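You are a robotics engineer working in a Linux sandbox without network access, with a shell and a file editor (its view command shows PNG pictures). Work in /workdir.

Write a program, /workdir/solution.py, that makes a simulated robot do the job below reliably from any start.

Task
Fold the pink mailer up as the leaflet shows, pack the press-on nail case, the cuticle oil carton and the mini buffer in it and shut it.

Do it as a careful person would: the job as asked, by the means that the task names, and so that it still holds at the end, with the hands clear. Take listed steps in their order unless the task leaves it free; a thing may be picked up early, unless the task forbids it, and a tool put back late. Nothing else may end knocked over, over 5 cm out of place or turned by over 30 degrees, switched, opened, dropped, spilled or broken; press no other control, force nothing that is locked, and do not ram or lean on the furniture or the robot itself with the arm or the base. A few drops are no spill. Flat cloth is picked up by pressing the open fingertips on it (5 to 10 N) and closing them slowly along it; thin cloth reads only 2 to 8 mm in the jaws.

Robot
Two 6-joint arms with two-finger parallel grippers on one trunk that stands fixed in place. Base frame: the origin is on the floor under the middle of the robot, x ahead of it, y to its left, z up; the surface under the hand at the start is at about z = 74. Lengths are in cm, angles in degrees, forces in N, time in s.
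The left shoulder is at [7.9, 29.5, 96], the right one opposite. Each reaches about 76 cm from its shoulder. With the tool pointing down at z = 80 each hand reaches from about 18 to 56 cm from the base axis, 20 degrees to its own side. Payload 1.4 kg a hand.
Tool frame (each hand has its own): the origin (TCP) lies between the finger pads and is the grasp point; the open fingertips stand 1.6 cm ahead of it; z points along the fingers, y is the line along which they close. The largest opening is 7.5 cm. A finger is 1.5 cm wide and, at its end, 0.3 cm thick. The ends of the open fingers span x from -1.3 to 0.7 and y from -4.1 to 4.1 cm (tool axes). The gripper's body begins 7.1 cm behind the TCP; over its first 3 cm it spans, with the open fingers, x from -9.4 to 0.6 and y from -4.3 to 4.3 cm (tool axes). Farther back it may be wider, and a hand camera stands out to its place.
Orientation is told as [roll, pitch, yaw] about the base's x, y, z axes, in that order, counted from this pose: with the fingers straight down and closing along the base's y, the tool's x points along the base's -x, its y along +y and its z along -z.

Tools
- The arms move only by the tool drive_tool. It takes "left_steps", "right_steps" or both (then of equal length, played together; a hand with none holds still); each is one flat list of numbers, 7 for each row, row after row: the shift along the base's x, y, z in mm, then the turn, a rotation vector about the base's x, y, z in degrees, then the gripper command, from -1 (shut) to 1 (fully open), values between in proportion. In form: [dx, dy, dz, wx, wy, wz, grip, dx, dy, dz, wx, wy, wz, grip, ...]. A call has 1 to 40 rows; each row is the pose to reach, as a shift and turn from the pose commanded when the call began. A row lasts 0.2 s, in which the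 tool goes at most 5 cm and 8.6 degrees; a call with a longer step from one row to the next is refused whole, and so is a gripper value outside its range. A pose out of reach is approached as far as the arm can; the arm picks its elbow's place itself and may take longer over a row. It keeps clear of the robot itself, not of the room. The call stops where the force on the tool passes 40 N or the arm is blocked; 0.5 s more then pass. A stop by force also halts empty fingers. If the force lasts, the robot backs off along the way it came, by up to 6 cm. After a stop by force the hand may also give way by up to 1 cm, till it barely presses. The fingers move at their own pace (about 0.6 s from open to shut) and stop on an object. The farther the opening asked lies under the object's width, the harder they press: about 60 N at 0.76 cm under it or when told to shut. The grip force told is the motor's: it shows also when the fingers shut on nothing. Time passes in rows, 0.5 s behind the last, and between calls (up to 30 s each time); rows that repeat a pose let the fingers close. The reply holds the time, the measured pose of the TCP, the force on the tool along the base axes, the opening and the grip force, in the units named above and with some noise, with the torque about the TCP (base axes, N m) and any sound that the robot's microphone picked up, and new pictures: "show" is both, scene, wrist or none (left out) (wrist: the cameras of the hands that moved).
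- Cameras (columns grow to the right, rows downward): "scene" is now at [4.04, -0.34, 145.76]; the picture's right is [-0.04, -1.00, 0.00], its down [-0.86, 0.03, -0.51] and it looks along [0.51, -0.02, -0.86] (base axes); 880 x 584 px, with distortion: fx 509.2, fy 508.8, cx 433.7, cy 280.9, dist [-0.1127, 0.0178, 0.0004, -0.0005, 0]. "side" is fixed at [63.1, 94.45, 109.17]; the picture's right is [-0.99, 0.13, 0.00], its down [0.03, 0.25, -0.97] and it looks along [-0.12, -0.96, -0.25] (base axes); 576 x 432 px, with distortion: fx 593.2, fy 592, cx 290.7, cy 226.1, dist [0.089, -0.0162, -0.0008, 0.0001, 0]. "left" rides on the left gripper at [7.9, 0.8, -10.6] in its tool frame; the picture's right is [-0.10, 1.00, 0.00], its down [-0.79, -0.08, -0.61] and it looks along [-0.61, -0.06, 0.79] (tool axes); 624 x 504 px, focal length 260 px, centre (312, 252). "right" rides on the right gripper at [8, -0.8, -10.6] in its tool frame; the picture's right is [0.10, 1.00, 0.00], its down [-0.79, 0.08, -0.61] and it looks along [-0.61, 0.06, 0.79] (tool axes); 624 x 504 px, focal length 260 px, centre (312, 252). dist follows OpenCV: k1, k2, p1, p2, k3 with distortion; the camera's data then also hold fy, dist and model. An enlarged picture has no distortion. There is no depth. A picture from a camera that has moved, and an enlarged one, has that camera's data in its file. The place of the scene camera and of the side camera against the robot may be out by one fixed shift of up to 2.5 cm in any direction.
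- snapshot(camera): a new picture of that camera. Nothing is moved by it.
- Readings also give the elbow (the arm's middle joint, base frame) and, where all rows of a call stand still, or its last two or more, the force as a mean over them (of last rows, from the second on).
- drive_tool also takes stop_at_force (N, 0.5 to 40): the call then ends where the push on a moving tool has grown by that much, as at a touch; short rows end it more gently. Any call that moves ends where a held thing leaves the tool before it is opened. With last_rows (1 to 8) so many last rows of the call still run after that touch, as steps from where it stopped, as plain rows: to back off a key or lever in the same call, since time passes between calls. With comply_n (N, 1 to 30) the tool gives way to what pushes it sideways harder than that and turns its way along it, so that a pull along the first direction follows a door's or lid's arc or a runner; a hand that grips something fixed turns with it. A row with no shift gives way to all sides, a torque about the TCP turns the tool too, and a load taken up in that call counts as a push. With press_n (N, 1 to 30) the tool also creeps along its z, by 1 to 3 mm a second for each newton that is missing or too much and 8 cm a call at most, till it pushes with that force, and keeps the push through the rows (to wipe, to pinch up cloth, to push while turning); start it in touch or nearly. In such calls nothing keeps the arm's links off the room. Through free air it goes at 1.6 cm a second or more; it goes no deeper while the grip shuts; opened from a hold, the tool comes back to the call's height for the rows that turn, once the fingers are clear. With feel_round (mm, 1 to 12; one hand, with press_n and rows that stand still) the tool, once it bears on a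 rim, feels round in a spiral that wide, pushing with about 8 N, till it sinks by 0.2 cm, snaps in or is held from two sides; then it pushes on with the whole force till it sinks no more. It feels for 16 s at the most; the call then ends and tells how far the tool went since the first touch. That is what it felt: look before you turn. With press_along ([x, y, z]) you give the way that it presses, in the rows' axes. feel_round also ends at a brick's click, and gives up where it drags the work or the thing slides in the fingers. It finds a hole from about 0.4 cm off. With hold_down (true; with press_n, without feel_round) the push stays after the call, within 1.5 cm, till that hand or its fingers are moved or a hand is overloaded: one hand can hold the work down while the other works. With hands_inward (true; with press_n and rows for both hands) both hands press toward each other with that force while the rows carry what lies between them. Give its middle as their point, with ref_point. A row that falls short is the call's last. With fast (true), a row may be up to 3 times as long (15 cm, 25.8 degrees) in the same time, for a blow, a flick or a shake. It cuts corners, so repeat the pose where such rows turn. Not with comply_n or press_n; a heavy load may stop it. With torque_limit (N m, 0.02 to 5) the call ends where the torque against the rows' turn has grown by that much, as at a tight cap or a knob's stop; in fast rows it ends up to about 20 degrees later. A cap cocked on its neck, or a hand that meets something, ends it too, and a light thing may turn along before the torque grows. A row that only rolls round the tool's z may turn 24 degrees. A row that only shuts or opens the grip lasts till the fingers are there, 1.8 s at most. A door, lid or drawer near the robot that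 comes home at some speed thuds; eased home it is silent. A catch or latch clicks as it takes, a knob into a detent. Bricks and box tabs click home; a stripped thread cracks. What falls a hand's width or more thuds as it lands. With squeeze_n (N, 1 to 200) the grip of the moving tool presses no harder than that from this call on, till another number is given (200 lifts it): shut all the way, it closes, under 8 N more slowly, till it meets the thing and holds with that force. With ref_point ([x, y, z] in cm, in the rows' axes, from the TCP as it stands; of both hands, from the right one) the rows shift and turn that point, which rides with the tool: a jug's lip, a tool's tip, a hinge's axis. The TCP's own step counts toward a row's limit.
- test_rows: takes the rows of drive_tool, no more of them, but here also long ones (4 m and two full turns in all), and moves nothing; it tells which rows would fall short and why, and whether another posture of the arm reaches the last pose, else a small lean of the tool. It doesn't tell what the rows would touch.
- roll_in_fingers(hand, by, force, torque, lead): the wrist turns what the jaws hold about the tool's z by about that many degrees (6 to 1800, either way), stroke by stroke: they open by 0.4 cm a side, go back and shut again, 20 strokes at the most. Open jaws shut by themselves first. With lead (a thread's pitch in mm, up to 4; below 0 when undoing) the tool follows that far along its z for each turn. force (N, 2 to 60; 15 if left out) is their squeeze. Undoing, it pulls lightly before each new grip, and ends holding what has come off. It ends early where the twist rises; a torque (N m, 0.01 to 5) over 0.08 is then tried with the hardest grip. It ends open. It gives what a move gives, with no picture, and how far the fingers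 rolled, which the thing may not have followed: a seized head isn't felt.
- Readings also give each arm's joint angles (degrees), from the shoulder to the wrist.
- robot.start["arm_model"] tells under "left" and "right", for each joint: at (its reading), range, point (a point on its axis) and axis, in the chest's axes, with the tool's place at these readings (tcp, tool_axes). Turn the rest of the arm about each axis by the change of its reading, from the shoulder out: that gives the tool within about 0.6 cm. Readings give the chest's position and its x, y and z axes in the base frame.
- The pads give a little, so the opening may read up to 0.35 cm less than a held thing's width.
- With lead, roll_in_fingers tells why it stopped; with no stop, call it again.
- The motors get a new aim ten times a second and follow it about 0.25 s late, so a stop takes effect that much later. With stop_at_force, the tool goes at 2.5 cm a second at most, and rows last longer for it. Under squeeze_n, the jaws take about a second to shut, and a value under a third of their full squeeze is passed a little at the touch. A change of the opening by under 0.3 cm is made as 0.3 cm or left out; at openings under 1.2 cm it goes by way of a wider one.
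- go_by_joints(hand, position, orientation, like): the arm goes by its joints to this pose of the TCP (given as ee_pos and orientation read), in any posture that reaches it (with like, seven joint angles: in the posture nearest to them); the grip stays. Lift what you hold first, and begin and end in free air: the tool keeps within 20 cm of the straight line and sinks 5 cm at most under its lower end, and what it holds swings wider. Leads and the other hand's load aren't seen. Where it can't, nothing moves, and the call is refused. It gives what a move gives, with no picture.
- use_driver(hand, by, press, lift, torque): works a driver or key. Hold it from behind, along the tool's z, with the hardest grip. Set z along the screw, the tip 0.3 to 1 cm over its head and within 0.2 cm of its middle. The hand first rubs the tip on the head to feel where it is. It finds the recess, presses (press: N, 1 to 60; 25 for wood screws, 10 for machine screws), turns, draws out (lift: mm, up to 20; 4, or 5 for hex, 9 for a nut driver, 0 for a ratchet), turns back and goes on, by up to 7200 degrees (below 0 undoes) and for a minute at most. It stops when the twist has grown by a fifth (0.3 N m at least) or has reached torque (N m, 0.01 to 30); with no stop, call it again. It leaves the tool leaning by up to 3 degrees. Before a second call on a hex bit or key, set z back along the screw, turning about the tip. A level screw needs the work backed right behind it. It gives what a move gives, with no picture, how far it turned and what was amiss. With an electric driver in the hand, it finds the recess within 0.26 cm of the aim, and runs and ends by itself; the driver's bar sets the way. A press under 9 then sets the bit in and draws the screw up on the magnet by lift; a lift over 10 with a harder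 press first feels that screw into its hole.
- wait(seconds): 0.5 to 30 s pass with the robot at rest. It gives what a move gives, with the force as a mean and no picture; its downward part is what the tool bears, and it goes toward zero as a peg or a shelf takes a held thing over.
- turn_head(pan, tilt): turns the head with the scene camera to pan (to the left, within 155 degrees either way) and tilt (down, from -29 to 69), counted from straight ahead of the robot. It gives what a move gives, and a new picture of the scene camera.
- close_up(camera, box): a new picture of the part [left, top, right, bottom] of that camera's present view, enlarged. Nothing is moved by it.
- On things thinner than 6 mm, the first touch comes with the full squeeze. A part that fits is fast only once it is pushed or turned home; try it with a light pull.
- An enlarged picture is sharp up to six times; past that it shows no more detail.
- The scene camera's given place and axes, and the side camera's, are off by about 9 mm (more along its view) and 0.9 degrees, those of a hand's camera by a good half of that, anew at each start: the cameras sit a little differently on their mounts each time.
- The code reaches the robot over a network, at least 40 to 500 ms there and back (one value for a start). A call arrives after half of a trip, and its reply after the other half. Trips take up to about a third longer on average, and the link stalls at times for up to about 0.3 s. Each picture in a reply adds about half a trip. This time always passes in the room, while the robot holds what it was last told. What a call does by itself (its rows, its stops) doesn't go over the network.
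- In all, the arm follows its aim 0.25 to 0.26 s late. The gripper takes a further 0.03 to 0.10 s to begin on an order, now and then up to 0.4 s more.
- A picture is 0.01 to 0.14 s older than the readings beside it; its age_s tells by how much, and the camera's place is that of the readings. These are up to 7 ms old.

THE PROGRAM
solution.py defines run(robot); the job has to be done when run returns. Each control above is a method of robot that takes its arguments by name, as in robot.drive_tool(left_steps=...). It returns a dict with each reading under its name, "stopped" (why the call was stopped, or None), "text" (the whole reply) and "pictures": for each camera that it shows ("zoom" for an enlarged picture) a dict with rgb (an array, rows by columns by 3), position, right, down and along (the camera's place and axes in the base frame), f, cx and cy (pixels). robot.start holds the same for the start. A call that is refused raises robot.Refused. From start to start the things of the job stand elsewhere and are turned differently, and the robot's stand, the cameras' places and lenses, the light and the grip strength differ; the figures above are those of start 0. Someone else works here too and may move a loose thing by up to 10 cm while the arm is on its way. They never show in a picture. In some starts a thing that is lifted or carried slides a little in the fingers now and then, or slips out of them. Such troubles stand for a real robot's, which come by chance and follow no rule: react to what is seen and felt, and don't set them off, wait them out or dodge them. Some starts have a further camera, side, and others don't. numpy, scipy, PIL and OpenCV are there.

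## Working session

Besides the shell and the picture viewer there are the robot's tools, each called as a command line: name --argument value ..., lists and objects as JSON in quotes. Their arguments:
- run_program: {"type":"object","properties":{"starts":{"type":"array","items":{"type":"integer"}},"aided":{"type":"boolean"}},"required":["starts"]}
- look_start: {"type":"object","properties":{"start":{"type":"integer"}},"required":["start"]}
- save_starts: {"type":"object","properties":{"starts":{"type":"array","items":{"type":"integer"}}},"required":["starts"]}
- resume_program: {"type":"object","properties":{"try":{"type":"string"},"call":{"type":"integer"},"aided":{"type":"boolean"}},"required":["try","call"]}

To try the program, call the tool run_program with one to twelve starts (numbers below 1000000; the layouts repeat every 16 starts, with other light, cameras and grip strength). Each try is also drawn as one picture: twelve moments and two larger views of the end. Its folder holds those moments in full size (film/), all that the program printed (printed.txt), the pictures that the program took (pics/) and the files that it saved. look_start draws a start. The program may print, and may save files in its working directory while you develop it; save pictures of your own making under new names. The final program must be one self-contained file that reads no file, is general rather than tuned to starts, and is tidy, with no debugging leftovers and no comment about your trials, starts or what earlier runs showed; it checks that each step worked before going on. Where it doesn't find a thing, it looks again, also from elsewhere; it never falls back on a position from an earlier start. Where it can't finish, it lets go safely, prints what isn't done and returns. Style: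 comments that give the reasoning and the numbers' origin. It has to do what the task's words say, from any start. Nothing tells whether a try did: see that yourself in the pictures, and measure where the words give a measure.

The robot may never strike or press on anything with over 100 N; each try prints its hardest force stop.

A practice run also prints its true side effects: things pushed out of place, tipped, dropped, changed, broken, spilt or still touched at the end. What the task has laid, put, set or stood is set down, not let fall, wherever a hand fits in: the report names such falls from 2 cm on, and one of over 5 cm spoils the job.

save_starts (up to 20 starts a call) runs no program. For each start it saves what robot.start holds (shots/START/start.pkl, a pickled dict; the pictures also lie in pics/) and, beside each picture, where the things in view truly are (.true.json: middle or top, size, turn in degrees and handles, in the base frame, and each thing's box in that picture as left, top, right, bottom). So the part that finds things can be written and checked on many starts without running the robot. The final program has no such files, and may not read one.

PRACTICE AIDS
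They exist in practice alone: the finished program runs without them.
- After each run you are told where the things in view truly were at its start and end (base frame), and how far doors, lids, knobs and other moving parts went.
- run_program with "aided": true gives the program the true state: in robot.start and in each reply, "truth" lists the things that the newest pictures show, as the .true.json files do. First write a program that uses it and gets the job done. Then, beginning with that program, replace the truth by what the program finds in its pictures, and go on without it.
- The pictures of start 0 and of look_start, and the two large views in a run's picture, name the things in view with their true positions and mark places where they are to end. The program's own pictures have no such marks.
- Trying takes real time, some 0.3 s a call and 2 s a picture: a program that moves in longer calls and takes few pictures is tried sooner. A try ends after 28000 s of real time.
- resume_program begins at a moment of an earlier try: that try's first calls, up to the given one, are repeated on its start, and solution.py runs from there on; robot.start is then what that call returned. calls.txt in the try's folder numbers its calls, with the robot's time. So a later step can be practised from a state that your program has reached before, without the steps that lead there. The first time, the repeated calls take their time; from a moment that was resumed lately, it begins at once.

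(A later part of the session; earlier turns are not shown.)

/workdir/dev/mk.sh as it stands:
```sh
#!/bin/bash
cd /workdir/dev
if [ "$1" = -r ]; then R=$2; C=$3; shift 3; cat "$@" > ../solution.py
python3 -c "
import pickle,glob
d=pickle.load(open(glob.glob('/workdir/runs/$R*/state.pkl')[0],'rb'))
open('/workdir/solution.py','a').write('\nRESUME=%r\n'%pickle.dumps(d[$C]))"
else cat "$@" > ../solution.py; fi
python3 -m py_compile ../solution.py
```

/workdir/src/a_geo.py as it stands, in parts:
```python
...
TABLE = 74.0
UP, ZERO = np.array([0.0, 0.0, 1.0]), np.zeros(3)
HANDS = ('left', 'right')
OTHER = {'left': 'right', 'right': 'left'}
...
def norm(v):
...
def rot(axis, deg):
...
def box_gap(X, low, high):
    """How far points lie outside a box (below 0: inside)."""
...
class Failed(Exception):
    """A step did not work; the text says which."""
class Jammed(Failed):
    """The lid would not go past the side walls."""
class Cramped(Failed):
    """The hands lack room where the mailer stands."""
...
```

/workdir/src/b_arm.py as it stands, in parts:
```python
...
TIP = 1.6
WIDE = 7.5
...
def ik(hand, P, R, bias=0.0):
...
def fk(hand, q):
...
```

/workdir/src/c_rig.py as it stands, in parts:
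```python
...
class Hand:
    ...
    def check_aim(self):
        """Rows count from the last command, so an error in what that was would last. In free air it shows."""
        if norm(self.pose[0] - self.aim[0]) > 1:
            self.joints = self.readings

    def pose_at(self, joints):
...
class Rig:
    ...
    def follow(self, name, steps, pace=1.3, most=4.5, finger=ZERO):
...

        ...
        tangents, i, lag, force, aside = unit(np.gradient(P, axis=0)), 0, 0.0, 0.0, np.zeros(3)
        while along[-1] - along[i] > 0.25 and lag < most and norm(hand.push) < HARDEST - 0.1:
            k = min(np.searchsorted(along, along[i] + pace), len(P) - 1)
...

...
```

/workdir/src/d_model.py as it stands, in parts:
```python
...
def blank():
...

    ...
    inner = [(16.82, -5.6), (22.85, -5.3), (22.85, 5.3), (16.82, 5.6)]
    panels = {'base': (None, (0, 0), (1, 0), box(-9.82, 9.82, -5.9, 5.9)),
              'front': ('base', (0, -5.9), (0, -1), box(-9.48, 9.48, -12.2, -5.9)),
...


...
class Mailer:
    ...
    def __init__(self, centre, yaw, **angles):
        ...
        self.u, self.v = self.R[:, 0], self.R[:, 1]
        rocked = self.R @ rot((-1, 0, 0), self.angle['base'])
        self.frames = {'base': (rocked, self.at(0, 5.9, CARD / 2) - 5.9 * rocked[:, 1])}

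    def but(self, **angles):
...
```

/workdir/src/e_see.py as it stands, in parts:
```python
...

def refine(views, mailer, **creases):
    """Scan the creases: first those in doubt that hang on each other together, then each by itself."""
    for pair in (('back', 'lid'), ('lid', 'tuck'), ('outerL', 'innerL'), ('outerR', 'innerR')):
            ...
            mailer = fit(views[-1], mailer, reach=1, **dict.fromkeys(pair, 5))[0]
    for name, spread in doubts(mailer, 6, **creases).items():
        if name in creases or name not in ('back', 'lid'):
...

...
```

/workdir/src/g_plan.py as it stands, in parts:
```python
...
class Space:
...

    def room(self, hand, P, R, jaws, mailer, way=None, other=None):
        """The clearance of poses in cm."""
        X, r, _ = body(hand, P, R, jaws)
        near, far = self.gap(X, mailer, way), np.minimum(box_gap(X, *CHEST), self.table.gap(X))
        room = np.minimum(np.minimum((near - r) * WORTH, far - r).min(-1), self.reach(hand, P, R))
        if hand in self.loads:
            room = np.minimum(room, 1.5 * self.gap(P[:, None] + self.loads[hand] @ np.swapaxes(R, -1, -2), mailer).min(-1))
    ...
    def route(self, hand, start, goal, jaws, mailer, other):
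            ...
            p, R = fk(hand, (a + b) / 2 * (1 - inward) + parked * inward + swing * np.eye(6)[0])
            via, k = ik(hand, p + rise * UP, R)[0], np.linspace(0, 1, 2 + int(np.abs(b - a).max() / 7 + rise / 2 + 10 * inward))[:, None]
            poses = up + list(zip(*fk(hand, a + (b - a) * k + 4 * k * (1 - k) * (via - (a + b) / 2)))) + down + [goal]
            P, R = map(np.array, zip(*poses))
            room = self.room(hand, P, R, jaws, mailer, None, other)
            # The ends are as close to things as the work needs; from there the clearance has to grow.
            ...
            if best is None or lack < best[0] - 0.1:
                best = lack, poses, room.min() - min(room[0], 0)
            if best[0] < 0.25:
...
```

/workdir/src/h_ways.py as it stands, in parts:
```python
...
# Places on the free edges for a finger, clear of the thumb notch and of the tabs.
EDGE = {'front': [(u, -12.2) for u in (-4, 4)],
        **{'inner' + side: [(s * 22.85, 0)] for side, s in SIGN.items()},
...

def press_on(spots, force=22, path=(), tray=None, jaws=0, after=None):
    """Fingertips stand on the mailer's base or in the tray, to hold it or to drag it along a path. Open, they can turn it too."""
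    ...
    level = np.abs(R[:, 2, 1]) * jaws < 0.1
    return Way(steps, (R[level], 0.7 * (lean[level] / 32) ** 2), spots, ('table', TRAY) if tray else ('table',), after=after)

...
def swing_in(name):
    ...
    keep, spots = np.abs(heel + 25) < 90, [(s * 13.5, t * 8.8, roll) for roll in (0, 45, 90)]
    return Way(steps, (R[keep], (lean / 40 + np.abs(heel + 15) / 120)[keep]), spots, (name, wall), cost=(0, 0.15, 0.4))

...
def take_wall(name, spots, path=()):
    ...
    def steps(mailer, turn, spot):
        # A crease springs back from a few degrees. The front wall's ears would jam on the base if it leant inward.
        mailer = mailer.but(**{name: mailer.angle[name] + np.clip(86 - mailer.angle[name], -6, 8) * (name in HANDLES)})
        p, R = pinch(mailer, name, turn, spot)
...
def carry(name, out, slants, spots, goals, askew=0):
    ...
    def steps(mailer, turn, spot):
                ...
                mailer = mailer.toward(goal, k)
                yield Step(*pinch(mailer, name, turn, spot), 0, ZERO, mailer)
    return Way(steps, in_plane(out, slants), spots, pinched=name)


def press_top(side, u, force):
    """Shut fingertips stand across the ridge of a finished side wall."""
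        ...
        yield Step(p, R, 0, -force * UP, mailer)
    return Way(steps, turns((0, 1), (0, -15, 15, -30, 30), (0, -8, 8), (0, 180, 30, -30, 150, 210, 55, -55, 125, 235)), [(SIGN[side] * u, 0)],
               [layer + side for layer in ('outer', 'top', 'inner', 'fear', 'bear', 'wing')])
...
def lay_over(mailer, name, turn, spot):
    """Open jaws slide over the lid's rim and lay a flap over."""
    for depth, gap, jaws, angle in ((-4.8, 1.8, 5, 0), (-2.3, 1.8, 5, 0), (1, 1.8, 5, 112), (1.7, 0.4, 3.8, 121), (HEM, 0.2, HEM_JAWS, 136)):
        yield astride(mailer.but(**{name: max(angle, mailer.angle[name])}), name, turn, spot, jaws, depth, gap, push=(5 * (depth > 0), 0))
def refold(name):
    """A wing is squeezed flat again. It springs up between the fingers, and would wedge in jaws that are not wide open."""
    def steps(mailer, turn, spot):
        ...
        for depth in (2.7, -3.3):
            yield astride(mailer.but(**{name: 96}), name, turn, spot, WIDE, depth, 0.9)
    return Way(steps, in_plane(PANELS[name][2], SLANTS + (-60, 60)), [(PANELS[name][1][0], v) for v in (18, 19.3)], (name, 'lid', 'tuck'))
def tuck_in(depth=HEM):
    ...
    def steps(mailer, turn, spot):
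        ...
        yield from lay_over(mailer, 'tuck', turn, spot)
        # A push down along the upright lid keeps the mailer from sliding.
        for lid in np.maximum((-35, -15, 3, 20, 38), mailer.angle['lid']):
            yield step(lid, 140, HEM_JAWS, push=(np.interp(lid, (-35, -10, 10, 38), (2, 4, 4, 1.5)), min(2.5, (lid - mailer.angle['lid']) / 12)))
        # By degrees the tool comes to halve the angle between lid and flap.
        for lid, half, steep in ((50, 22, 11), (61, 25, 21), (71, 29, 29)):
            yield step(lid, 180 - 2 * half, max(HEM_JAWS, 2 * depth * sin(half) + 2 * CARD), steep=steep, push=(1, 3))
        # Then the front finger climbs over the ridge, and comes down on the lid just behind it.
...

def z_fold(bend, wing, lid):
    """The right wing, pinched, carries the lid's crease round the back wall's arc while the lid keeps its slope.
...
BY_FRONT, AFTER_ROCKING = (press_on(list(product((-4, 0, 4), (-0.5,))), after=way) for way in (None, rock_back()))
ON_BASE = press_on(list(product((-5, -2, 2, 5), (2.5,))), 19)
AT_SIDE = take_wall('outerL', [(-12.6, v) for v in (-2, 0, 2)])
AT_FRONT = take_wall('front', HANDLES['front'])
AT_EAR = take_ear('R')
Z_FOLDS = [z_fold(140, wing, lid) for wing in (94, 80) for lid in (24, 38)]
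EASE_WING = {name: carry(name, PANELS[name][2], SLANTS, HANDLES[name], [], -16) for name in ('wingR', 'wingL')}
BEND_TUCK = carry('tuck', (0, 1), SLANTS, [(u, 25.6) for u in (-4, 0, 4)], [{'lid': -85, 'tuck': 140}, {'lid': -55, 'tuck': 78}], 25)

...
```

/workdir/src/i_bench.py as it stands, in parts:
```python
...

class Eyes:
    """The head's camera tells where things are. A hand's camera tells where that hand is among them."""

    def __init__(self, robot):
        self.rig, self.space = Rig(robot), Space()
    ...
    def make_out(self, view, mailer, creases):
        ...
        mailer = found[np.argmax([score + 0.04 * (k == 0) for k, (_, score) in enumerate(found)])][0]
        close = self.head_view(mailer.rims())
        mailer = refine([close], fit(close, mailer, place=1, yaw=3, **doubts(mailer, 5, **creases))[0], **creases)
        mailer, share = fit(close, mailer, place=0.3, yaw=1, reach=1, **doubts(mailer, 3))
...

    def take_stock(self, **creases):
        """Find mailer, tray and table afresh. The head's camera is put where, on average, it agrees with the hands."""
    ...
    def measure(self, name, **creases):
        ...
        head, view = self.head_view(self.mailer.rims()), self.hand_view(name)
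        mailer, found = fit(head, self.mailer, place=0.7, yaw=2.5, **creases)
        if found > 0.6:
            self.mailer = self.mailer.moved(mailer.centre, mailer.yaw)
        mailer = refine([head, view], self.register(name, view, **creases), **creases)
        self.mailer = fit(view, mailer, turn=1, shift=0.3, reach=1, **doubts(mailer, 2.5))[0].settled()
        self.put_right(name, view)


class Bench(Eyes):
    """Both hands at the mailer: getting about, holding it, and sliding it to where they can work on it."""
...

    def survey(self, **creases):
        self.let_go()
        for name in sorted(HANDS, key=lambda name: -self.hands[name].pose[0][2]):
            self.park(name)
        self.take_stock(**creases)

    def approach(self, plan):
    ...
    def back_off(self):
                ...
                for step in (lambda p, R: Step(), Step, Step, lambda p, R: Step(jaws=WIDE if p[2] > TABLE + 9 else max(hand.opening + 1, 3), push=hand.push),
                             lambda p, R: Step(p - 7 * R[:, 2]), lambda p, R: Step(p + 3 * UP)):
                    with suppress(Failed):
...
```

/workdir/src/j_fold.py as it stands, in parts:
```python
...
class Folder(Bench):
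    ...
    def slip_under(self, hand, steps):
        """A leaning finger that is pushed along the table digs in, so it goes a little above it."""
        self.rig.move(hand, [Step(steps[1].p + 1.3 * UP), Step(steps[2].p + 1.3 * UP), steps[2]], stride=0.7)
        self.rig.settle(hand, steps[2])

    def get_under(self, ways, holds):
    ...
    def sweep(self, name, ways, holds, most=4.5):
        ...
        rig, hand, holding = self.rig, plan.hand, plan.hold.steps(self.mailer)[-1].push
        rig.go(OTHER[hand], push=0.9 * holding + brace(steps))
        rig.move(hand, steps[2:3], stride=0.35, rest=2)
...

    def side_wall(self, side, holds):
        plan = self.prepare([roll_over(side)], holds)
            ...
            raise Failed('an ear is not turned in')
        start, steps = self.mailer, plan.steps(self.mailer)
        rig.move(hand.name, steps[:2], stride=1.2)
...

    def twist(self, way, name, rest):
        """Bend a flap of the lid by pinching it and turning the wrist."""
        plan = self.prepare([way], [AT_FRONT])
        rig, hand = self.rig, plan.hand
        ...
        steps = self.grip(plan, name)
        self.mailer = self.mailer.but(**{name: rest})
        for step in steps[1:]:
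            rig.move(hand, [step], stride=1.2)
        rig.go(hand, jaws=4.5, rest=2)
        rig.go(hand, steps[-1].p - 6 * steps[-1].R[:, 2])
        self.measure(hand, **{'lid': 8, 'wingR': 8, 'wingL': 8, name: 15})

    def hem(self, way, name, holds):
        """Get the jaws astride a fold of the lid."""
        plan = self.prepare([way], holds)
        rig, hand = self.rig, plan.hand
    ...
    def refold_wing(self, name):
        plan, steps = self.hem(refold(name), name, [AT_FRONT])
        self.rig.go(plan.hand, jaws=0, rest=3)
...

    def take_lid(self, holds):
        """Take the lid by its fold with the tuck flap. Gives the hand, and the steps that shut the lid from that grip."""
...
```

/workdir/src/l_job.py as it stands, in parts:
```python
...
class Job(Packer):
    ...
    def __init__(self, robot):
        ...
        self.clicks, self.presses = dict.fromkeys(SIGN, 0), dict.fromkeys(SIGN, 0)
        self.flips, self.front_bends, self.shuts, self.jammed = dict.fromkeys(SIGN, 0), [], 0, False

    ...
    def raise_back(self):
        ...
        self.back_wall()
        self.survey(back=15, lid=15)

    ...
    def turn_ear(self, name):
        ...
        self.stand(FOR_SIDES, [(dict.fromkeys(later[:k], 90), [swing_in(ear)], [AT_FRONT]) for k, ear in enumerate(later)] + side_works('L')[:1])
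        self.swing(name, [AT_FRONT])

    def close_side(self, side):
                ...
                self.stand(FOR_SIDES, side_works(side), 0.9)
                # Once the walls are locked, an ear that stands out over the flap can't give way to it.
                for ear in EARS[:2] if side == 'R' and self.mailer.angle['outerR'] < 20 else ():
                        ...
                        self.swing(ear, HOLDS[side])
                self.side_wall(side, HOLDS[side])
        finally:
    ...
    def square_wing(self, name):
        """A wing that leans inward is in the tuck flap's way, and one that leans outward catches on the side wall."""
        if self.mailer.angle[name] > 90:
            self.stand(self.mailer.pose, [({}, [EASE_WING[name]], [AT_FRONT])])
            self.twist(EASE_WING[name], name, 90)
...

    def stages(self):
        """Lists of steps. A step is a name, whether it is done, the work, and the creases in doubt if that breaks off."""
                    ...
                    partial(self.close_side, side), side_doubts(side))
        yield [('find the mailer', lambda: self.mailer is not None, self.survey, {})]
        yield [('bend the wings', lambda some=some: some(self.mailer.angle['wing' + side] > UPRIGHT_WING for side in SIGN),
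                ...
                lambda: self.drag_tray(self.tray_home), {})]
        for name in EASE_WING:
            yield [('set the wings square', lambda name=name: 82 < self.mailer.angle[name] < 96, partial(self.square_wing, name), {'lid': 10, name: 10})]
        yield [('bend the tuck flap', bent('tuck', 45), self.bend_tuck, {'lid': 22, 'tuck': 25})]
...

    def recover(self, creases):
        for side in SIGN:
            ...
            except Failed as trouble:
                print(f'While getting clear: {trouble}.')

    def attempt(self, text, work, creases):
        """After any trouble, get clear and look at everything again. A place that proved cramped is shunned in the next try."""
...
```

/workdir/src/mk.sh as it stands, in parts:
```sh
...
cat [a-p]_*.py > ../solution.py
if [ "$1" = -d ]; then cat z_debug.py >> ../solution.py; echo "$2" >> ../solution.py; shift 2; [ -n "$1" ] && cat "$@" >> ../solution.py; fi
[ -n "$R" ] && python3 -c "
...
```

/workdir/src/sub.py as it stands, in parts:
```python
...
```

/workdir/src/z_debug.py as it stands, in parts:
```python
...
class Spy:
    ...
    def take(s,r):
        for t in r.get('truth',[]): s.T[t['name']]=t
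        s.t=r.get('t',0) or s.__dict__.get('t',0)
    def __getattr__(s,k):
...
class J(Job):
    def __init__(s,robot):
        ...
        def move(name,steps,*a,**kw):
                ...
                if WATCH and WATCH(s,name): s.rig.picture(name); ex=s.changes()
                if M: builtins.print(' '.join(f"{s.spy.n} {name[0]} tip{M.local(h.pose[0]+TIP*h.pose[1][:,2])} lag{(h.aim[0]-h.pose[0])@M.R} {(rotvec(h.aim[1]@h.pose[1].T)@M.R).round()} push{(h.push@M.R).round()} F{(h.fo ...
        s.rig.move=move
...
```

```bash
cd /workdir/src; grep -n 'class .*Failed\|class Failed' -A2 a_geo.py; sed -n '/^def ik/,/^def slopes/p' b_arm.py | head -40; cat > /tmp/e1.py <<'E'
from sub import *
# model: the base hinges on the table
sub('d_model.py',"'base': (None, (0, 0), (1, 0), box","'base': ('table', (0, 5.9), (0, -1), box")
sub('d_model.py',"""        rocked = self.R @ rot((-1, 0, 0), self.angle['base'])
        self.frames = {'base': (rocked, self.at(0, 5.9, CARD / 2) - 5.9 * rocked[:, 1])}
""","""        self.frames = {'table': (self.R, self.at(0, 0, CARD / 2))}
""")
# routes
sub('g_plan.py','''    def room(self, hand, P, R, jaws, mailer, way=None, other=None):
        """The clearance of poses in cm."""
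        X, r, _ = body(hand, P, R, jaws)
        near, far = self.gap(X, mailer, way), np.minimum(box_gap(X, *CHEST), self.table.gap(X))
        room = np.minimum(np.minimum((near - r) * WORTH, far - r).min(-1), self.reach(hand, P, R))
''','''    def room(self, hand, P, R, jaws, mailer, way=None, other=None):
        """The clearance of poses in cm. A hand that only passes by is less well steered, but needs no joint travel in reserve."""
        (X, r, _), reach = body(hand, P, R, jaws), self.reach(hand, P, R)
        near, far = self.gap(X, mailer, way), np.minimum(box_gap(X, *CHEST), self.table.gap(X))
        room = np.minimum(np.minimum((near - r) * (WORTH if way else 1), far - r).min(-1), reach if way else 3 * reach + 0.9)
''')
sub('g_plan.py','''            via, k = ik(hand, p + rise * UP, R)[0], np.linspace(0, 1, 2 + int(np.abs(b - a).max() / 7 + rise / 2 + 10 * inward))[:, None]
            poses = up + list(zip(*fk(hand, a + (b - a) * k + 4 * k * (1 - k) * (via - (a + b) / 2)))) + down + [goal]
            P, R = map(np.array, zip(*poses))
''','''            via, k = ik(hand, p + rise * UP, R)[0], np.linspace(0, 1, 4 + 3 * int(np.abs(b - a).max() / 7 + rise / 2 + 10 * inward))[:, None]
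            # The way is checked at three times as many poses as are driven to, or a finger might skip through card.
            across = list(zip(*fk(hand, a + (b - a) * k + 4 * k * (1 - k) * (via - (a + b) / 2))))
            P, R = map(np.array, zip(start, *up, *across, *down, goal))
''')
sub('g_plan.py',"best = lack, poses, room.min()","best = lack, [*up, *across[::3], *down, goal], room.min()")
# rig
sub('c_rig.py','''        """Rows count from the last command, so an error in what that was would last. In free air it shows."""
        if norm(self.pose[0] - self.aim[0]) > 1:
            self.joints = self.readings
''','''        """Rows count from the last command, so an error in what that was would last. In free air it shows, beyond 4 mm of friction."""
        self.joints = self.readings + (self.joints - self.readings) * 0.4 / max(norm(self.pose[0] - self.aim[0]), 0.4)
''')
sub('c_rig.py',"lag < most and norm(hand.push) < HARDEST - 0.1:","lag < most and norm(hand.push) < HARDEST - 2 and norm(hand.force) < 29:")
# seeing
sub('e_see.py','''def refine(views, mailer, **creases):
    """Scan the creases: first those in doubt that hang on each other together, then each by itself."""''','''def refine(views, mailer, others, **creases):
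    """Scan the creases: first those in doubt that hang on each other together, then each by itself, the others with their own spread."""''')
sub('e_see.py',"in doubts(mailer, 6, **creases).items():","in doubts(mailer, others, **creases).items():")
cut('i_bench.py',"        close = self.head_view(mailer.rims())\n","    def take_stock",'''        close, fits = self.head_view(mailer.rims()), []
        for base in (0, TIPPED):
            state = mailer if base == mailer.angle['base'] else find(view, self.wood, self.mailer.but(base=base), 18, 48)[0]
            state = refine([close], fit(close, state, place=1, yaw=3, **doubts(state, 5, **creases))[0], 6, **creases)
            state, share = fit(close, state, place=0.3, yaw=1, reach=1, **doubts(state, 3))
            fits.append((agreement(close, state) - base / 3, share, state))
            if share > 0.8 or mailer.angle['back'] < 40:
                break
        _, share, mailer = max(fits, key=lambda result: result[0])
        if share < 0.55:
            raise Failed('the mailer does not look as it should')
        return mailer

''')
sub('i_bench.py',"\n\n\nclass Eyes:","\nTIPPED = 21  # with its lid leaning back, the mailer may also come to rest on its tuck flap, rocked back this far\n\n\nclass Eyes:")
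sub('i_bench.py','''        mailer, found = fit(head, self.mailer, place=0.7, yaw=2.5, **creases)
        if found > 0.6:
''','''        mailer, found = fit(head, self.mailer, place=0.7, yaw=2.5, **creases)
        if found < 0.8 and self.held:
            # The work may have turned the mailer round the hand that holds it.
            pivot = self.hands[self.held.hand].pose[0]
            turned = [self.mailer.moved(pivot + rot(UP, by) @ (self.mailer.centre - pivot), self.mailer.yaw + by) for by in (-13, -6, 6, 13)]
            fits = [(mailer, found)] + [fit(head, state, place=0.7, yaw=2.5, **creases) for state in turned]
            mailer, found = fits[np.argmax([agreement(head, state) - 3 * (k > 0) for k, (state, _) in enumerate(fits)])]
        if found > 0.6:
''')
sub('i_bench.py',"self.register(name, view, **creases), **creases)","self.register(name, view, **creases), 2.5, **creases)")
sub('i_bench.py','''    def survey(self, **creases):
        self.let_go()
        for name in sorted(HANDS, key=lambda name: -self.hands[name].pose[0][2]):
            self.park(name)
        self.take_stock(**creases)
''','''    def clear_view(self):
        self.let_go()
        for name in sorted(HANDS, key=lambda name: -self.hands[name].pose[0][2]):
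            self.park(name)

    def survey(self, **creases):
        """Look at everything with the hands out of the way. A mailer that has rocked back is set on its base again."""
        self.clear_view()
        self.take_stock(**creases)
        if self.mailer.angle['base']:
            self.hold(self.plan([RIGHTING], []))
            self.mailer = self.mailer.but(base=0)
            self.clear_view()
            self.take_stock(**creases)
''')
sub('i_bench.py',"lambda p, R: Step(p + 3 * UP)):","lambda p, R: Step(p + max(3, TABLE + 16 - p[2]) * UP)):")
# ways
sub('h_ways.py',"""spots, ('table', TRAY) if tray else ('table',), after=after)""","""spots, ('table', TRAY if tray else 'base'), cost=cost, after=after)""")
sub('h_ways.py',"jaws=0, after=None):","jaws=0, cost=0.0, after=None):")
sub('h_ways.py',"""ON_BASE = press_on(list(product((-5, -2, 2, 5), (2.5,))), 19)
""","""# The farther aside the base is held, the more a push on the front wall turns it.
ON_BASE = press_on(list(product((-5, -2, 0, 2, 5), (2.5,))), cost=(0.7, 0.2, 0, 0.2, 0.7))
RIGHTING = press_on(list(product((-4, 0, 4), (0, 1.5))), 7)
""")
sub('h_ways.py',"EDGE = {'front': [(u, -12.2) for u in (-4, 4)],","EDGE = {'front': [(u, -12.2) for u in (-3.5, 3.5)],")
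sub('h_ways.py',"-6, 8) * (name in HANDLES)})","-6, 8) * (not mailer.stands('L'))})")
sub('h_ways.py',"""    return Way(steps, (R[keep], (lean / 40 + np.abs(heel + 15) / 120)[keep]), spots""","""    # A finger that leans over the loose back wall meets the ear near its crease, and pushes up the wall instead.
    cost = lean / 40 + np.abs(heel + 15) / 120 + (wall == 'back') * 5 * np.maximum(s * R[:, 0, 2] + 0.22, 0)
    return Way(steps, (R[keep], cost[keep]), spots""")
sub('h_ways.py',"((-4.8, 1.8, 5, 0), (-2.3, 1.8, 5, 0), (1, 1.8, 5, 112),","((-4.8, 1.8, 5.4, 0), (-2.3, 1.8, 5.4, 0), (1, 1.8, 5.4, 110),")
sub('h_ways.py','''    """A wing is squeezed flat again. It springs up between the fingers, and would wedge in jaws that are not wide open."""''','''    """A wing is squeezed flat again. It springs up between the fingers, which only clear it wide open and with one of them on the lid."""''')
sub('h_ways.py',"spot, WIDE, depth, 0.9)","spot, WIDE, depth, -0.7)")
sub('h_ways.py',"""push=(np.interp(lid, (-35, -10, 10, 38), (2, 4, 4, 1.5)), min""","""push=(np.interp(lid, (-35, -10, 20, 38), (3, 7, 7, 5)), min""")
sub('h_ways.py',"""        for lid, half, steep in ((50, 22, 11), (61, 25, 21), (71, 29, 29)):""","""        for lid, half, steep, force in ((50, 22, 11, 3.5), (61, 25, 21, 2.5), (71, 29, 29, 1.5)):""")
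sub('h_ways.py',"steep=steep, push=(1, 3))","steep=steep, push=(force, 3))")
sub('h_ways.py',"keeps the mailer from sliding.","keeps the mailer from sliding and from rolling forward.")
sub('h_ways.py','''def z_fold(''','''def press_lid():
    """Shut fingertips press down a lid whose flap is inside the front wall."""
    def steps(mailer, turn, spot):
        for lid, gap, force in ((mailer.angle['lid'], 4, 0), (mailer.angle['lid'], 1, 0), (91, 0, 10)):
            R, state = mailer.R @ turn, mailer.but(lid=lid, tuck=181 - lid)
            yield Step(state.on('lid', spot, -CARD / 2 - gap) - R[..., 2] * TIP + corner_drop(R), R, 0, -force * UP, state)
    R, lean = leaning((0, 15))
    return Way(steps, (R, lean / 30), [(0, 22)], ('lid', 'tuck', 'front'))


def z_fold(''')
# folding
sub('j_fold.py','''        self.rig.move(hand, [Step(steps[1].p + 1.3 * UP), Step(steps[2].p + 1.3 * UP), steps[2]], stride=0.7)
        self.rig.settle(hand, steps[2])
''','''        over = Step(steps[2].p + 0.9 * UP, steps[2].R)
        self.rig.move(hand, [Step(steps[1].p + 1.3 * UP), Step(steps[2].p + 1.3 * UP), over], stride=0.7)
        self.rig.settle(hand, over)
        self.rig.move(hand, [steps[2]._replace(p=self.hands[hand].aim[0] - 0.9 * UP, R=None)], stride=0.5)
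''')
sub('j_fold.py',"push=0.9 * holding + brace(steps))","push=holding + brace(steps))")
cut('j_fold.py',"    def side_wall(self","        start, steps = self.mailer",'''    def check_ears(self, side, holds):
        """An ear that is left outside could not be put right once the tabs are in. Gives the plan for the side wall."""
        plan = self.prepare([roll_over(side)], holds)
        self.measure(plan.hand, **{'fear' + side: 20, 'bear' + side: 20})
        return plan

    def side_wall(self, side, holds):
        plan, ears = self.check_ears(side, holds), ('fear' + side, 'bear' + side)
        # Once the other side has locked the walls, an ear that stands out over the flap can't give way to it.
        for ear in ears if self.mailer.stands('L') and self.mailer.angle['outer' + side] < 20 else ():
            if self.mailer.angle[ear] < 81:
                self.swing(ear, holds)
                plan = self.check_ears(side, holds)
        if min(self.mailer.angle[ear] for ear in ears) < 60:
            raise Failed('an ear is not turned in')
        rig, hand, (outer, top, inner) = self.rig, self.hands[plan.hand], wall_creases(side)
        inward, by_ear = -SIGN[side] * self.mailer.u, plan.hold.way is AT_EAR
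''')
sub('j_fold.py',"**{'lid': 8, 'wingR': 8, 'wingL': 8, name: 15})","**{'lid': 12, name: 15})")
sub('j_fold.py',"""        self.mailer = self.mailer.but(**{name: rest})
        for step in steps[1:]:
            rig.move(hand, [step], stride=1.2)
""","""        for step in steps[1:]:
            rig.move(hand, [step], stride=1.2)
        self.mailer = steps[-1].mailer.but(**{name: rest})
""")
sub('j_fold.py','''    def hem(self, way, name, holds):
        """Get the jaws astride a fold of the lid."""
        plan = self.prepare([way], holds)''','''    def hem(self, way, name):
        """Get the jaws astride a fold of the lid."""
        plan = self.prepare([way], [AT_FRONT])''')
sub('j_fold.py',"self.hem(refold(name), name, [AT_FRONT])","self.hem(refold(name), name)")
cut('j_fold.py',"    def take_lid(",None,'''    def over_fold(self, hand, state):
        """See that the jaws are astride the fold between lid and tuck flap. Gives how far they reach over it."""
        self.mailer = state.moved(self.mailer.centre, self.mailer.yaw)
        self.measure(hand.name, lid=8, tuck=20)
        (p, R), (fold, along, face) = hand.pose, self.mailer.crease('tuck')
        depth = (fold - p - TIP * R[:, 2]) @ along
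        if depth < 2 or (p - fold) @ face < -0.3:
            raise Failed('the jaws did not get over the fold')
        return depth

    def take_lid(self):
        """Take the lid by its fold with the tuck flap. Gives the hand, and the steps that shut the lid from that grip."""
        plan, steps = self.hem(tuck_in(), 'tuck')
        hand, rest = self.hands[plan.hand], self.mailer.angle['lid']
        self.over_fold(hand, steps[4].mailer)
        self.rig.move(hand.name, steps[5:7], stride=1)
        self.mailer = steps[6].mailer
        # The hand on the lid holds the mailer now, and needs the room where the other one is.
        self.let_go()
        self.park(OTHER[hand.name])
        way = tuck_in(self.over_fold(hand, self.mailer))
        return hand, list(way.steps(self.mailer.but(lid=rest), way.turn[plan.i], way.spot[plan.i]))[7:]

    def shut(self, force):
        rig, (hand, steps) = self.rig, self.take_lid()
        for step in steps[:3]:
            rig.move(hand.name, [step], stride=1.2)
        self.mailer = self.mailer.but(lid=24)
        with suppress(Failed):
            self.measure(hand.name, lid=12)
        if self.mailer.angle['lid'] < 27:
            raise Jammed('a wing has caught on its side wall')
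        for step in steps[3:]:
            rig.move(hand.name, [step], stride=0.8)
            if hand.pose[0][2] > step.p[2] + 1.8:
                raise Failed('the lid did not go down')
        self.press_home(hand, force)

    def press_again(self, force):
        plan = self.prepare([press_lid()], [])
        self.look(plan.hand, lid=8)
        self.rig.move(plan.hand, plan.steps(self.mailer)[1:], stride=0.6)
        self.press_home(self.hands[plan.hand], force)

    def press_home(self, hand, force):
        # The lid counts as ajar until it is seen to have stayed down.
        self.mailer = self.mailer.but(lid=66, tuck=98)
        self.rig.go(hand.name, push=-force * UP, stride=0.6, rest=3)
        p, R = hand.pose
        self.rig.move(hand.name, [Step(p, R), Step(p + 11 * UP)], stride=0.7)


''')
# job
sub('l_job.py',"self.survey(back=15, lid=15)","self.survey(back=15, lid=15, bearR=6, bearL=6)")
sub('l_job.py',"most=9)","most=14)")
sub('l_job.py','''        self.swing(name, [AT_FRONT])
''','''        before = self.mailer.angle[name]
        self.swing(name, [AT_FRONT])
        if self.mailer.angle[name] < min(before + 15, 60):
            raise Cramped('the ear did not turn from there')
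''')
cut('l_job.py',"                # Once the walls are locked","                self.side_wall(side","")
sub('l_job.py',"self.flips, self.front_bends, self.shuts, self.jammed = dict.fromkeys(SIGN, 0), [], 0, False","self.flips, self.front_bends, self.twists, self.shuts, self.caught = dict.fromkeys(SIGN, 0), [], 0, 0, None")
cut('l_job.py',"        if self.mailer.angle[name] > 90:\n","    def stages(",'''        if self.mailer.angle[name] > 94:
            self.stand(self.mailer.pose, [({}, [EASE_WING[name]], [AT_FRONT])])
            self.twist(EASE_WING[name], name, 90)
        else:
            self.stand(FOR_REFOLD[name], [({}, [refold(name)], [AT_FRONT])])
            self.refold_wing(name)
        self.caught = None
        self.survey(**{name: 8})

    def bend_tuck(self):
        """This also opens the lid, if it is half shut."""
        self.stand(FOR_LID, [({}, BEND_TUCK, [AT_FRONT]), ({'lid': -55, 'tuck': 80}, [tuck_in()], [AT_FRONT])])
        self.twist(BEND_TUCK, 'tuck', 75)
        self.twists += 1

    def tucked(self):
        return self.mailer.angle['lid'] > max(55, 160 - self.mailer.angle['tuck'])

    def close_lid(self):
        self.shuts, self.twists = self.shuts + 1, 0
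        try:
            if self.tucked():
                self.stand(FOR_LID, [({}, [press_lid()], [])])
                self.press_again(HARDEST)
            else:
                self.stand(FOR_LID, [({}, [tuck_in()], [AT_FRONT])])
                self.shut(21)
        except Failed as trouble:
            self.mailer = self.mailer.but(tuck=min(self.mailer.angle['tuck'], 98))
            self.caught = min(EASE_WING, key=self.mailer.angle.get) if isinstance(trouble, Jammed) else None
            raise
        self.survey(lid=25, tuck=20)

''')
sub('l_job.py',"self.shuts, self.twists = self.shuts + 1, 0","self.twists = 0")
sub('l_job.py',"self.twists, self.shuts, self.caught = dict.fromkeys(SIGN, 0), [], 0, 0, None","self.twists, self.caught = dict.fromkeys(SIGN, 0), [], 0, None")
sub('l_job.py','''        yield [('find the mailer',''','''
        def wings(least, most):
            return [('set the wings square', lambda name=name: self.tucked() or (least < self.mailer.angle[name] < most and name != self.caught),
                     partial(self.square_wing, name), {'lid': 10, name: 10}) for name in EASE_WING]
        yield [('find the mailer',''')
cut('l_job.py',"        for name in EASE_WING:\n            yield","    def recover(",'''        yield from ([step] for step in wings(85, 97))
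        # A finger slides off a flap that stands at much less than a right angle, instead of laying it over.
        yield [('shut the lid', lambda: self.tucked() or self.mailer.angle['lid'] < -20, self.bend_tuck, {'lid': 30, 'tuck': 20}), *wings(81, 100),
               ('bend the tuck flap', lambda: self.tucked() or self.mailer.angle['tuck'] > 80 - 8 * self.twists, self.bend_tuck, {'lid': 22, 'tuck': 25}),
               ('shut the lid', lambda: self.tucked() and self.mailer.angle['lid'] > 83, self.close_lid, {'lid': 30, 'tuck': 20})]

''')
sub('l_job.py',"""                print(f'While getting clear: {trouble}.')
""","""                print(f'While getting clear: {trouble}.')
                creases = {'back': 10, 'lid': 15, **creases}
""")
sub('l_job.py',"[({}, [EASE_WING[name]], [AT_FRONT])]","[({}, EASE_WING[name], [AT_FRONT])]")
sub('j_fold.py',"def twist(self, way, name, rest):","def twist(self, ways, name, rest):")
sub('j_fold.py',"""turning the wrist.\"\"\"
        plan = self.prepare([way], [AT_FRONT])""","""turning the wrist.\"\"\"
        plan = self.prepare(ways, [AT_FRONT])""")
cut('h_ways.py',"EASE_WING = ","\n\n\n# ---",'''EASE_WING = {name: [carry(name, PANELS[name][2], SLANTS, HANDLES[name], [], -16)] for name in ('wingR', 'wingL')}
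BEND_TUCK = [carry('tuck', (0, 1), SLANTS + (-60, 60, -75, 75), [(u, 25.6) for u in (-4, 0, 4)], [{'lid': -97, 'tuck': 152}, {'lid': -55, 'tuck': 85}], askew)
             for askew in (25, -10)]''')
E
PYTHONPATH=. python3 /tmp/e1.py && cat > t.py <<'E'
from lib import *
j=state('125_start28',610); S,M=j.space,j.mailer
for lid,tuck in ((-63,0),(-55,65),(0,70),(20,75),(42,55)):
    m=M.but(lid=lid,tuck=tuck); t0=time.time()
    sc,g=best_stand(S,m,FOR_LID,[({},BEND_TUCK,[AT_FRONT]),({'lid':-55,'tuck':80},[tuck_in()],[AT_FRONT])]); p=choose(S,g,BEND_TUCK,[AT_FRONT])
    print(lid,tuck,round(sc,2),g.pose,p and (p.hand,round(p.room,1),BEND_TUCK.index(p.way),p.way.spot[p.i],p.way.turn[p.i][:,2]),round(time.time()-t0))
E
python3 t.py
```

```text
95:class Failed(Exception):
96-    """A step did not work; the text says which."""
97-
--
99:class Jammed(Failed):
100-    """The lid would not go past the side walls."""
101-
--
103:class Cramped(Failed):
104-    """The hands lack room where the mailer stands."""
105-
def ik(hand, P, R, bias=0.0):
    """Joint angles for TCP poses, the degrees that their biased readings have left to the nearest limit, and shoulder, elbow and wrist joints."""
    wrist = P - R @ TCP_FROM_WRIST
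    azimuth = atan2(wrist[..., 1] - FOOT[hand][1], wrist[..., 0] - FOOT[hand][0])
    out, across = arm_plane(azimuth)
    x, z = R[..., 0], R[..., 2]
    pitch = atan2(-z[..., 2], dot(z, out))
    swing = np.degrees(np.arcsin(np.clip(dot(z, across), -1, 1)))
    shoulder, knuckle = FOOT[hand] + 2 * out, wrist - WRIST * dipped(out, pitch)
    span = norm(knuckle - shoulder)

    def angle_between(a, b, opposite):
        return np.degrees(np.arccos(np.clip((a * a + b * b - opposite ** 2) / (2 * a * b), -1, 1)))
    q2 = 90 - atan2((knuckle - shoulder)[..., 2], dot(knuckle - shoulder, out)) - angle_between(UPPER_ARM, span, FOREARM)
    q3 = 180 - angle_between(UPPER_ARM, FOREARM, span) + FOREARM_BEND
    x0, m = -dipped(out, pitch - 90), MIRROR[hand]
    q = np.stack([m * azimuth, q2, q3, pitch - q2 - q3 + 90, 90 - m * swing, m * atan2(dot(np.cross(x0, x), z), dot(x0, x))], -1)
    # A straight elbow is a limit too: a centimetre of reach left counts as 8 degrees.
    margin = np.minimum(np.minimum(q - bias - RANGES[:, 0], RANGES[:, 1] + bias - q).min(-1), 8 * (UPPER_ARM + FOREARM - span))
    return q, margin, (shoulder, shoulder + UPPER_ARM * dipped(out, q2 - 90), knuckle, wrist)


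def fk(hand, q):
    m = MIRROR[hand]
    out, across = arm_plane(m * q[..., 0])
    forearm = q[..., 1] + q[..., 2] - 90
    pitch, swing, roll = forearm + q[..., 3], (m * (90 - q[..., 4]))[..., None], m * q[..., 5:]
    wrist = (FOOT[hand] + 2 * out + UPPER_ARM * dipped(out, q[..., 1] - 90)
             + FOREARM * dipped(out, forearm - FOREARM_BEND) + WRIST * dipped(out, pitch))
    z, x0 = dipped(out, pitch) * cos(swing) + across * sin(swing), -dipped(out, pitch - 90)
    R = axes(z, x0 * cos(roll) + np.cross(z, x0) * sin(roll))
    return wrist + R @ TCP_FROM_WRIST, R


def levers(hand, q):
    """How far the fingertips move for a turn of each joint, in metres a radian."""
    P, R = fk(hand, q[..., None, :] + 0.1 * np.eye(7, 6))
    tips = P + TIP * R[..., 2]
    return (tips[..., :6, :] - tips[..., 6:, :]) / 100 / np.radians(0.1)

-63 0 -5.06 [  40.   -6. -160.] ('right', np.float64(-0.0), 0, array([ 0. , 25.6]), array([-0.71, -0.71,  0.  ])) 22
-55 65 0.32 [ 39.54 -12.14 -92.6 ] ('left', np.float64(0.5), 0, array([-4. , 25.6]), array([ 0.26, -0.97,  0.  ])) 35
0 70 0.32 [ 39.54 -12.14 -92.6 ] ('left', np.float64(0.5), 1, array([-4. , 25.6]), array([ 0.26, -0.97,  0.  ])) 24
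20 75 -7.05 [  40.   -6. -160.] None 19
42 55 -7.05 [  40.   -6. -160.] None 17
```

```bash
cd /workdir/src; cat > t.py <<'E'
from lib import *
j=state('125_start28',657); S,M=j.space,j.mailer
for lid,tuck,k in ((-63,0,0),(20,75,1),(42,55,1)):
  for pose in ((40,-6,-160),(44,-10,-90)):
    m=M.but(lid=lid,tuck=tuck,wingL=90).moved(pose,pose[2]); print(lid,pose); why(S,m,BEND_TUCK[k],1)
E
python3 t.py
```

```text
-63 (40, -6, -160)
   l 54 z [-1.  -0.2 -0.2] x [-0.3  0.6  0.8] [-4.  25.6] reach -24.6@0 wingR -3.1@5[ -4   0 -10.] lid -2.7@5[ -4   0 -10.]
   r 22 z [-0.5 -0.5 -0.7] x [ 0.9 -0.3 -0.4] [ 0.  25.6] lid 0.7@5[-1  3 -8.] back 0.9@5[-1  3 -8.] thing0 1.1@0arm
-63 (44, -10, -90)
   l 63 z [ 1.  -0.2 -0.2] x [0.3 0.6 0.8] [-4.  25.6] J6 -9.6@1 thing1 -2.2@5[-8  3 -8.] wingL -1.5@1[-4  1 -2.]
   r 54 z [-1.  -0.2 -0.2] x [-0.3  0.6  0.8] [-4.  25.6] reach -12.5@0 thing0 -8.4@0arm wingR -3.1@5[ -4   0 -10.]
20 (40, -6, -160)
   l 0 z [-0.   1.  -0.1] x [-1.  0.  0.] [-4.  25.6] J4 0.5@0 reach 0.6@8 lid 1.1@5[-1 -3 -8.]
   r 33 z [-0.7  0.7 -0.1] x [ 0.7  0.7 -0.1] [-4.  25.6] wingR -0.5@5[  5   0 -12.] J5 -0.3@0 lid -0.0@5[-1  3 -8.]
20 (44, -10, -90)
   l 25 z [ 0.5  0.9 -0.1] x [-0.9  0.5 -0. ] [ 0.  25.6] lid 0.7@5[-1 -3 -8.] back 0.9@5[-1 -3 -8.] reach 1.1@8
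   r 13 z [ 0.3  1.  -0.1] x [-1.   0.3 -0. ] [ 0.  25.6] J6 0.1@8 J4 0.9@1 lid 1.1@5[-1 -3 -8.]
42 (40, -6, -160)
   l 44 z [-0.9  0.5 -0. ] x [-0.5 -0.9  0. ] [ 4.  25.6] reach -1.1@8 lid -1.1@5[-3 -0 -1.] wingR -1.0@1[-4 -1 -2.]
   r 45 z [-0.9  0.5 -0. ] x [ 0.5  0.9 -0. ] [-4.  25.6] lid -0.9@5[-1  3 -8.] wingR -0.8@5[  1   0 -12.] tuck -0.0@1[-1  1 -8.]
42 (44, -10, -90)
   l 25 z [ 0.5  0.9 -0. ] x [-0.9  0.5 -0. ] [ 0.  25.6] J4 -0.2@0 chest 0.1@0arm lid 0.7@5[-1 -3 -8.]
   r 17 z [ 0.3  1.  -0.1] x [ 1.  -0.3  0. ] [ 4.  25.6] J4 -0.3@1 lid -0.2@5[-8  3 -8.] wingL 0.7@5[-8  3 -8.]
```

```bash
cd /workdir/src; python3 - <<'E'
from sub import *
sub('h_ways.py',"""                yield Step(*pinch(mailer, name, turn, spot), 0, ZERO, mailer)
    return Way(steps, in_plane(out, slants), spots, pinched=name)""","""                # The pads give, so a panel that is bent far stays behind the hand.
                yield Step(*pinch(mailer, name, turn, spot), 0, ZERO, mailer.but(**{name: min(mailer.angle[name], 140)}))
    return Way(steps, in_plane(out, slants), spots, pinched=name)""")
sub('h_ways.py',"SLANTS + (-60, 60, -75, 75), [(u, 25.6)","SLANTS, [(u, 25.6)")
sub('h_ways.py',"for askew in (25, -10)]","for askew in (25, -20)]")
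E
cat > t.py <<'E'
from lib import *
j=state('125_start28',610); S,M=j.space,j.mailer.moved((40,-6),-160)
for lid,tuck in ((-63,0),(-55,65),(0,70),(20,75),(42,55)):
    m=M.but(lid=lid,tuck=tuck); t0=time.time()
    sc,g=best_stand(S,m,FOR_LID,[({},BEND_TUCK,[AT_FRONT]),({'lid':-55,'tuck':80},[tuck_in()],[AT_FRONT])]); p=choose(S,g,BEND_TUCK,[AT_FRONT])
    print(lid,tuck,round(sc,2),g.pose,p and (p.hand,round(p.room,1),BEND_TUCK.index(p.way),p.way.spot[p.i],p.way.turn[p.i][:,2]),round(time.time()-t0))
why(S,M.but(lid=20,tuck=75),AT_FRONT,1)
E
python3 t.py
```

```text
-63 0 -4.56 [  40.   -6. -160.] ('right', np.float64(-0.0), 0, array([ 0. , 25.6]), array([-0.71, -0.71,  0.  ])) 23
-55 65 -4.56 [  40.   -6. -160.] ('right', np.float64(-0.0), 0, array([ 0. , 25.6]), array([-0.71, -0.71,  0.  ])) 38
0 70 -5.22 [  37.  -12. -150.] ('right', np.float64(-0.0), 1, array([ 0. , 25.6]), array([-0.71, -0.71,  0.  ])) 28
20 75 -7.08 [  37.   -6. -160.] None 24
42 55 -6.55 [  40.   -6. -160.] None 21
   l 1 z [ 0.  0. -1.] x [ 1. -0.  0.] [-4.  -8.6] tuck -0.4@0[-1 -3 -8.] wingL -0.1@1[-6 -3 -8.] innerL 1.2@2[-5  1 -4.]
   r 1 z [ 0.  0. -1.] x [ 1. -0.  0.] [-4.  -8.6] tuck -0.4@0[-1 -3 -8.] wingL -0.1@1[-6 -3 -8.] reach 0.5@0
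```

```bash
cd /workdir/src; python3 - <<'E'
from sub import *
sub('h_ways.py',"{'lid': -97, 'tuck': 152}","{'lid': -103, 'tuck': 153}")
sub('h_ways.py',"def press_top(side, u, force):","def press_top(side, u, force, v=0, tilts=(0, -8, 8)):")
sub('h_ways.py',"(0, -8, 8), (0, 180, 30, -30, 150, 210, 55, -55, 125, 235)), [(SIGN[side] * u, 0)],","tilts, (0, 180, 30, -30, 150, 210, 55, -55, 125, 235)), [(SIGN[side] * u, v)],")
sub('h_ways.py',"AT_EAR = take_ear","ON_CORNERS = [press_top(side, 9.4, 13, -4.2, (0, -14, 14, -28, 28)) for side in SIGN]\nAT_EAR = take_ear")
E
cat > t.py <<'E'
from lib import *
j=state('125_start28',610); S,M=j.space,j.mailer.moved((40,-6),-160)
for lid,tuck in ((-63,0),(0,70),(20,75),(42,55)):
    m=M.but(lid=lid,tuck=tuck); t0=time.time(); H=[AT_FRONT] if lid<-20 else ON_CORNERS
    sc,g=best_stand(S,m,FOR_LID,[({},BEND_TUCK,H),({'lid':-55,'tuck':80},[tuck_in()],[AT_FRONT])]); p=choose(S,g,BEND_TUCK,H)
    print(lid,tuck,round(sc,2),g.pose,p and (p.hand,round(p.room,1),round(p.hold.room,1),BEND_TUCK.index(p.way),p.way.spot[p.i],p.way.turn[p.i][:,2]),round(time.time()-t0))
for w in ON_CORNERS: why(S,M.but(lid=42,tuck=55),w,1)
E
python3 t.py
```

```text
-63 0 -4.74 [  40.   -6. -160.] ('right', np.float64(-0.2), np.float64(2.5), 0, array([ 0. , 25.6]), array([-0.71, -0.71,  0.  ])) 24
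0 70 0.28 [  37.   -3. -150.] ('right', np.float64(0.5), np.float64(2.5), 1, array([ 0. , 25.6]), array([-0.5 , -0.87,  0.  ])) 23
20 75 0.57 [  40.    0. -150.] ('left', np.float64(0.8), np.float64(1.6), 1, array([-4. , 25.6]), array([ 0.26, -0.97,  0.  ])) 23
42 55 0.33 [  40.    0. -150.] ('left', np.float64(0.6), np.float64(1.6), 1, array([-4. , 25.6]), array([ 0.26, -0.97,  0.  ])) 21
   l 196 z [-0.5  0.4 -0.8] x [-0.5 -0.8 -0.2] [ 9.4 -4.2] chest 2.0@2[-8 -3 -8.] front 2.2@2[ 0 -0  1.] tuck 2.8@2[-1  3 -8.]
   r 99 z [-0.5  0.2 -0.9] x [ 0.5  0.9 -0. ] [ 9.4 -4.2] front 1.6@2[-1  0  1.] tuck 1.7@2[-3 -3 -8.] lid 2.6@2[-1 -3 -8.]
   l 161 z [ 0.2  0.5 -0.8] x [ 1.  -0.1  0.2] [-9.4 -4.2] front 2.9@2[0 0 1.] tuck 3.1@2[-1 -3 -8.] lid 3.1@2[-1 -3 -8.]
   r 79 z [-0.2  0.3 -0.9] x [0.6 0.8 0.1] [-9.4 -4.2] tuck -0.9@2[-1  1 -8.] reach -0.4@0 front 1.6@2[-1  0  1.]
```

```bash
cd /workdir/src; cat > t.py <<'E'
from lib import *
j=state('125_start28',610); S=j.space
for lid,tuck in ((-85,140),(-85,150),(-95,150),(-103,153),(-110,153)):
  W=[carry('tuck', (0, 1), SLANTS, [(u, 25.6) for u in (-4, 0, 4)], [{'lid': lid, 'tuck': tuck}, {'lid': -55, 'tuck': 85}], 25)]
  out=[]
  for pose in ((40,-6,-160),(40,-6,-170),(37,-3,-150),(43,-9,-180)):
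    g=j.mailer.moved(pose,pose[2]); p=choose(S,g,W,[AT_FRONT]); q=choose(S,g,W,ON_CORNERS); a=choose(S,g,W,[])
    out.append([round(float(x.room),1) if x else None for x in (a,p,q)])
  print(lid,tuck,out)
E
python3 t.py
```

```text
-85 140 [[2.3, 1.4, 2.3], [2.5, 1.3, 2.3], [2.3, 1.2, 2.3], [2.5, 0.7, 1.9]]
-85 150 [[1.1, 0.2, 1.1], [1.5, -0.6, 1.1], [1.5, 0.3, 1.5], [1.5, -1.5, 1.1]]
-95 150 [[1.1, 0.3, 1.1], [1.5, 0.3, 1.5], [1.5, 0.3, 1.5], [1.5, -0.3, 1.5]]
-103 153 [[0.4, -0.2, 0.4], [0.8, -0.2, 0.8], [0.8, -0.2, 0.8], [0.8, -0.2, 0.8]]
-110 153 [[0.4, -0.2, 0.4], [0.8, -0.2, 0.8], [0.8, -0.2, 0.8], [0.8, -0.2, 0.8]]
```

```bash
cd /workdir/src; python3 - <<'E'
from sub import *
sub('h_ways.py',"""                # The pads give, so a panel that is bent far stays behind the hand.
                yield Step(*pinch(mailer, name, turn, spot), 0, ZERO, mailer.but(**{name: min(mailer.angle[name], 140)}))
""","""                yield Step(*pinch(mailer, name, turn, spot), 0, ZERO, mailer)
""")
sub('h_ways.py',"{'lid': -103, 'tuck': 153}","{'lid': -92, 'tuck': 150}")
sub('h_ways.py',"ON_CORNERS = [press_top(","FOR_TWIST = [AT_FRONT] + [press_top(")
sub('h_ways.py',"FOR_TWIST","ON_BOX")
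sub('j_fold.py',"self.prepare(ways, [AT_FRONT])","self.prepare(ways, ON_BOX)")
sub('l_job.py',"({}, BEND_TUCK, [AT_FRONT])","({}, BEND_TUCK, ON_BOX)")
sub('l_job.py',"({}, EASE_WING[name], [AT_FRONT])","({}, EASE_WING[name], ON_BOX)")
sub('z_debug.py',"o{h.opening} {ex}","o{h.opening} g{s.spy.g.get(name)} {ex}")
sub('z_debug.py',"        s.t=r.get('t',0)","        s.g={h:r.get(h+'_grasp_force') for h in HANDS} if 'left_grasp_force' in r else s.__dict__.get('g',{})\n        s.t=r.get('t',0)")
E
./mk.sh -r 125_start25 569 -d 'TRIES=3; MAX_TIME=1500; K0=9; WATCH=lambda s,n: s.hands[n].pose[0][2]<100 and (not s.held or s.held.hand!=n) and s.mailer.local(s.hands[n].pose[0])[1]>-5'
```

```text
(no output)
```

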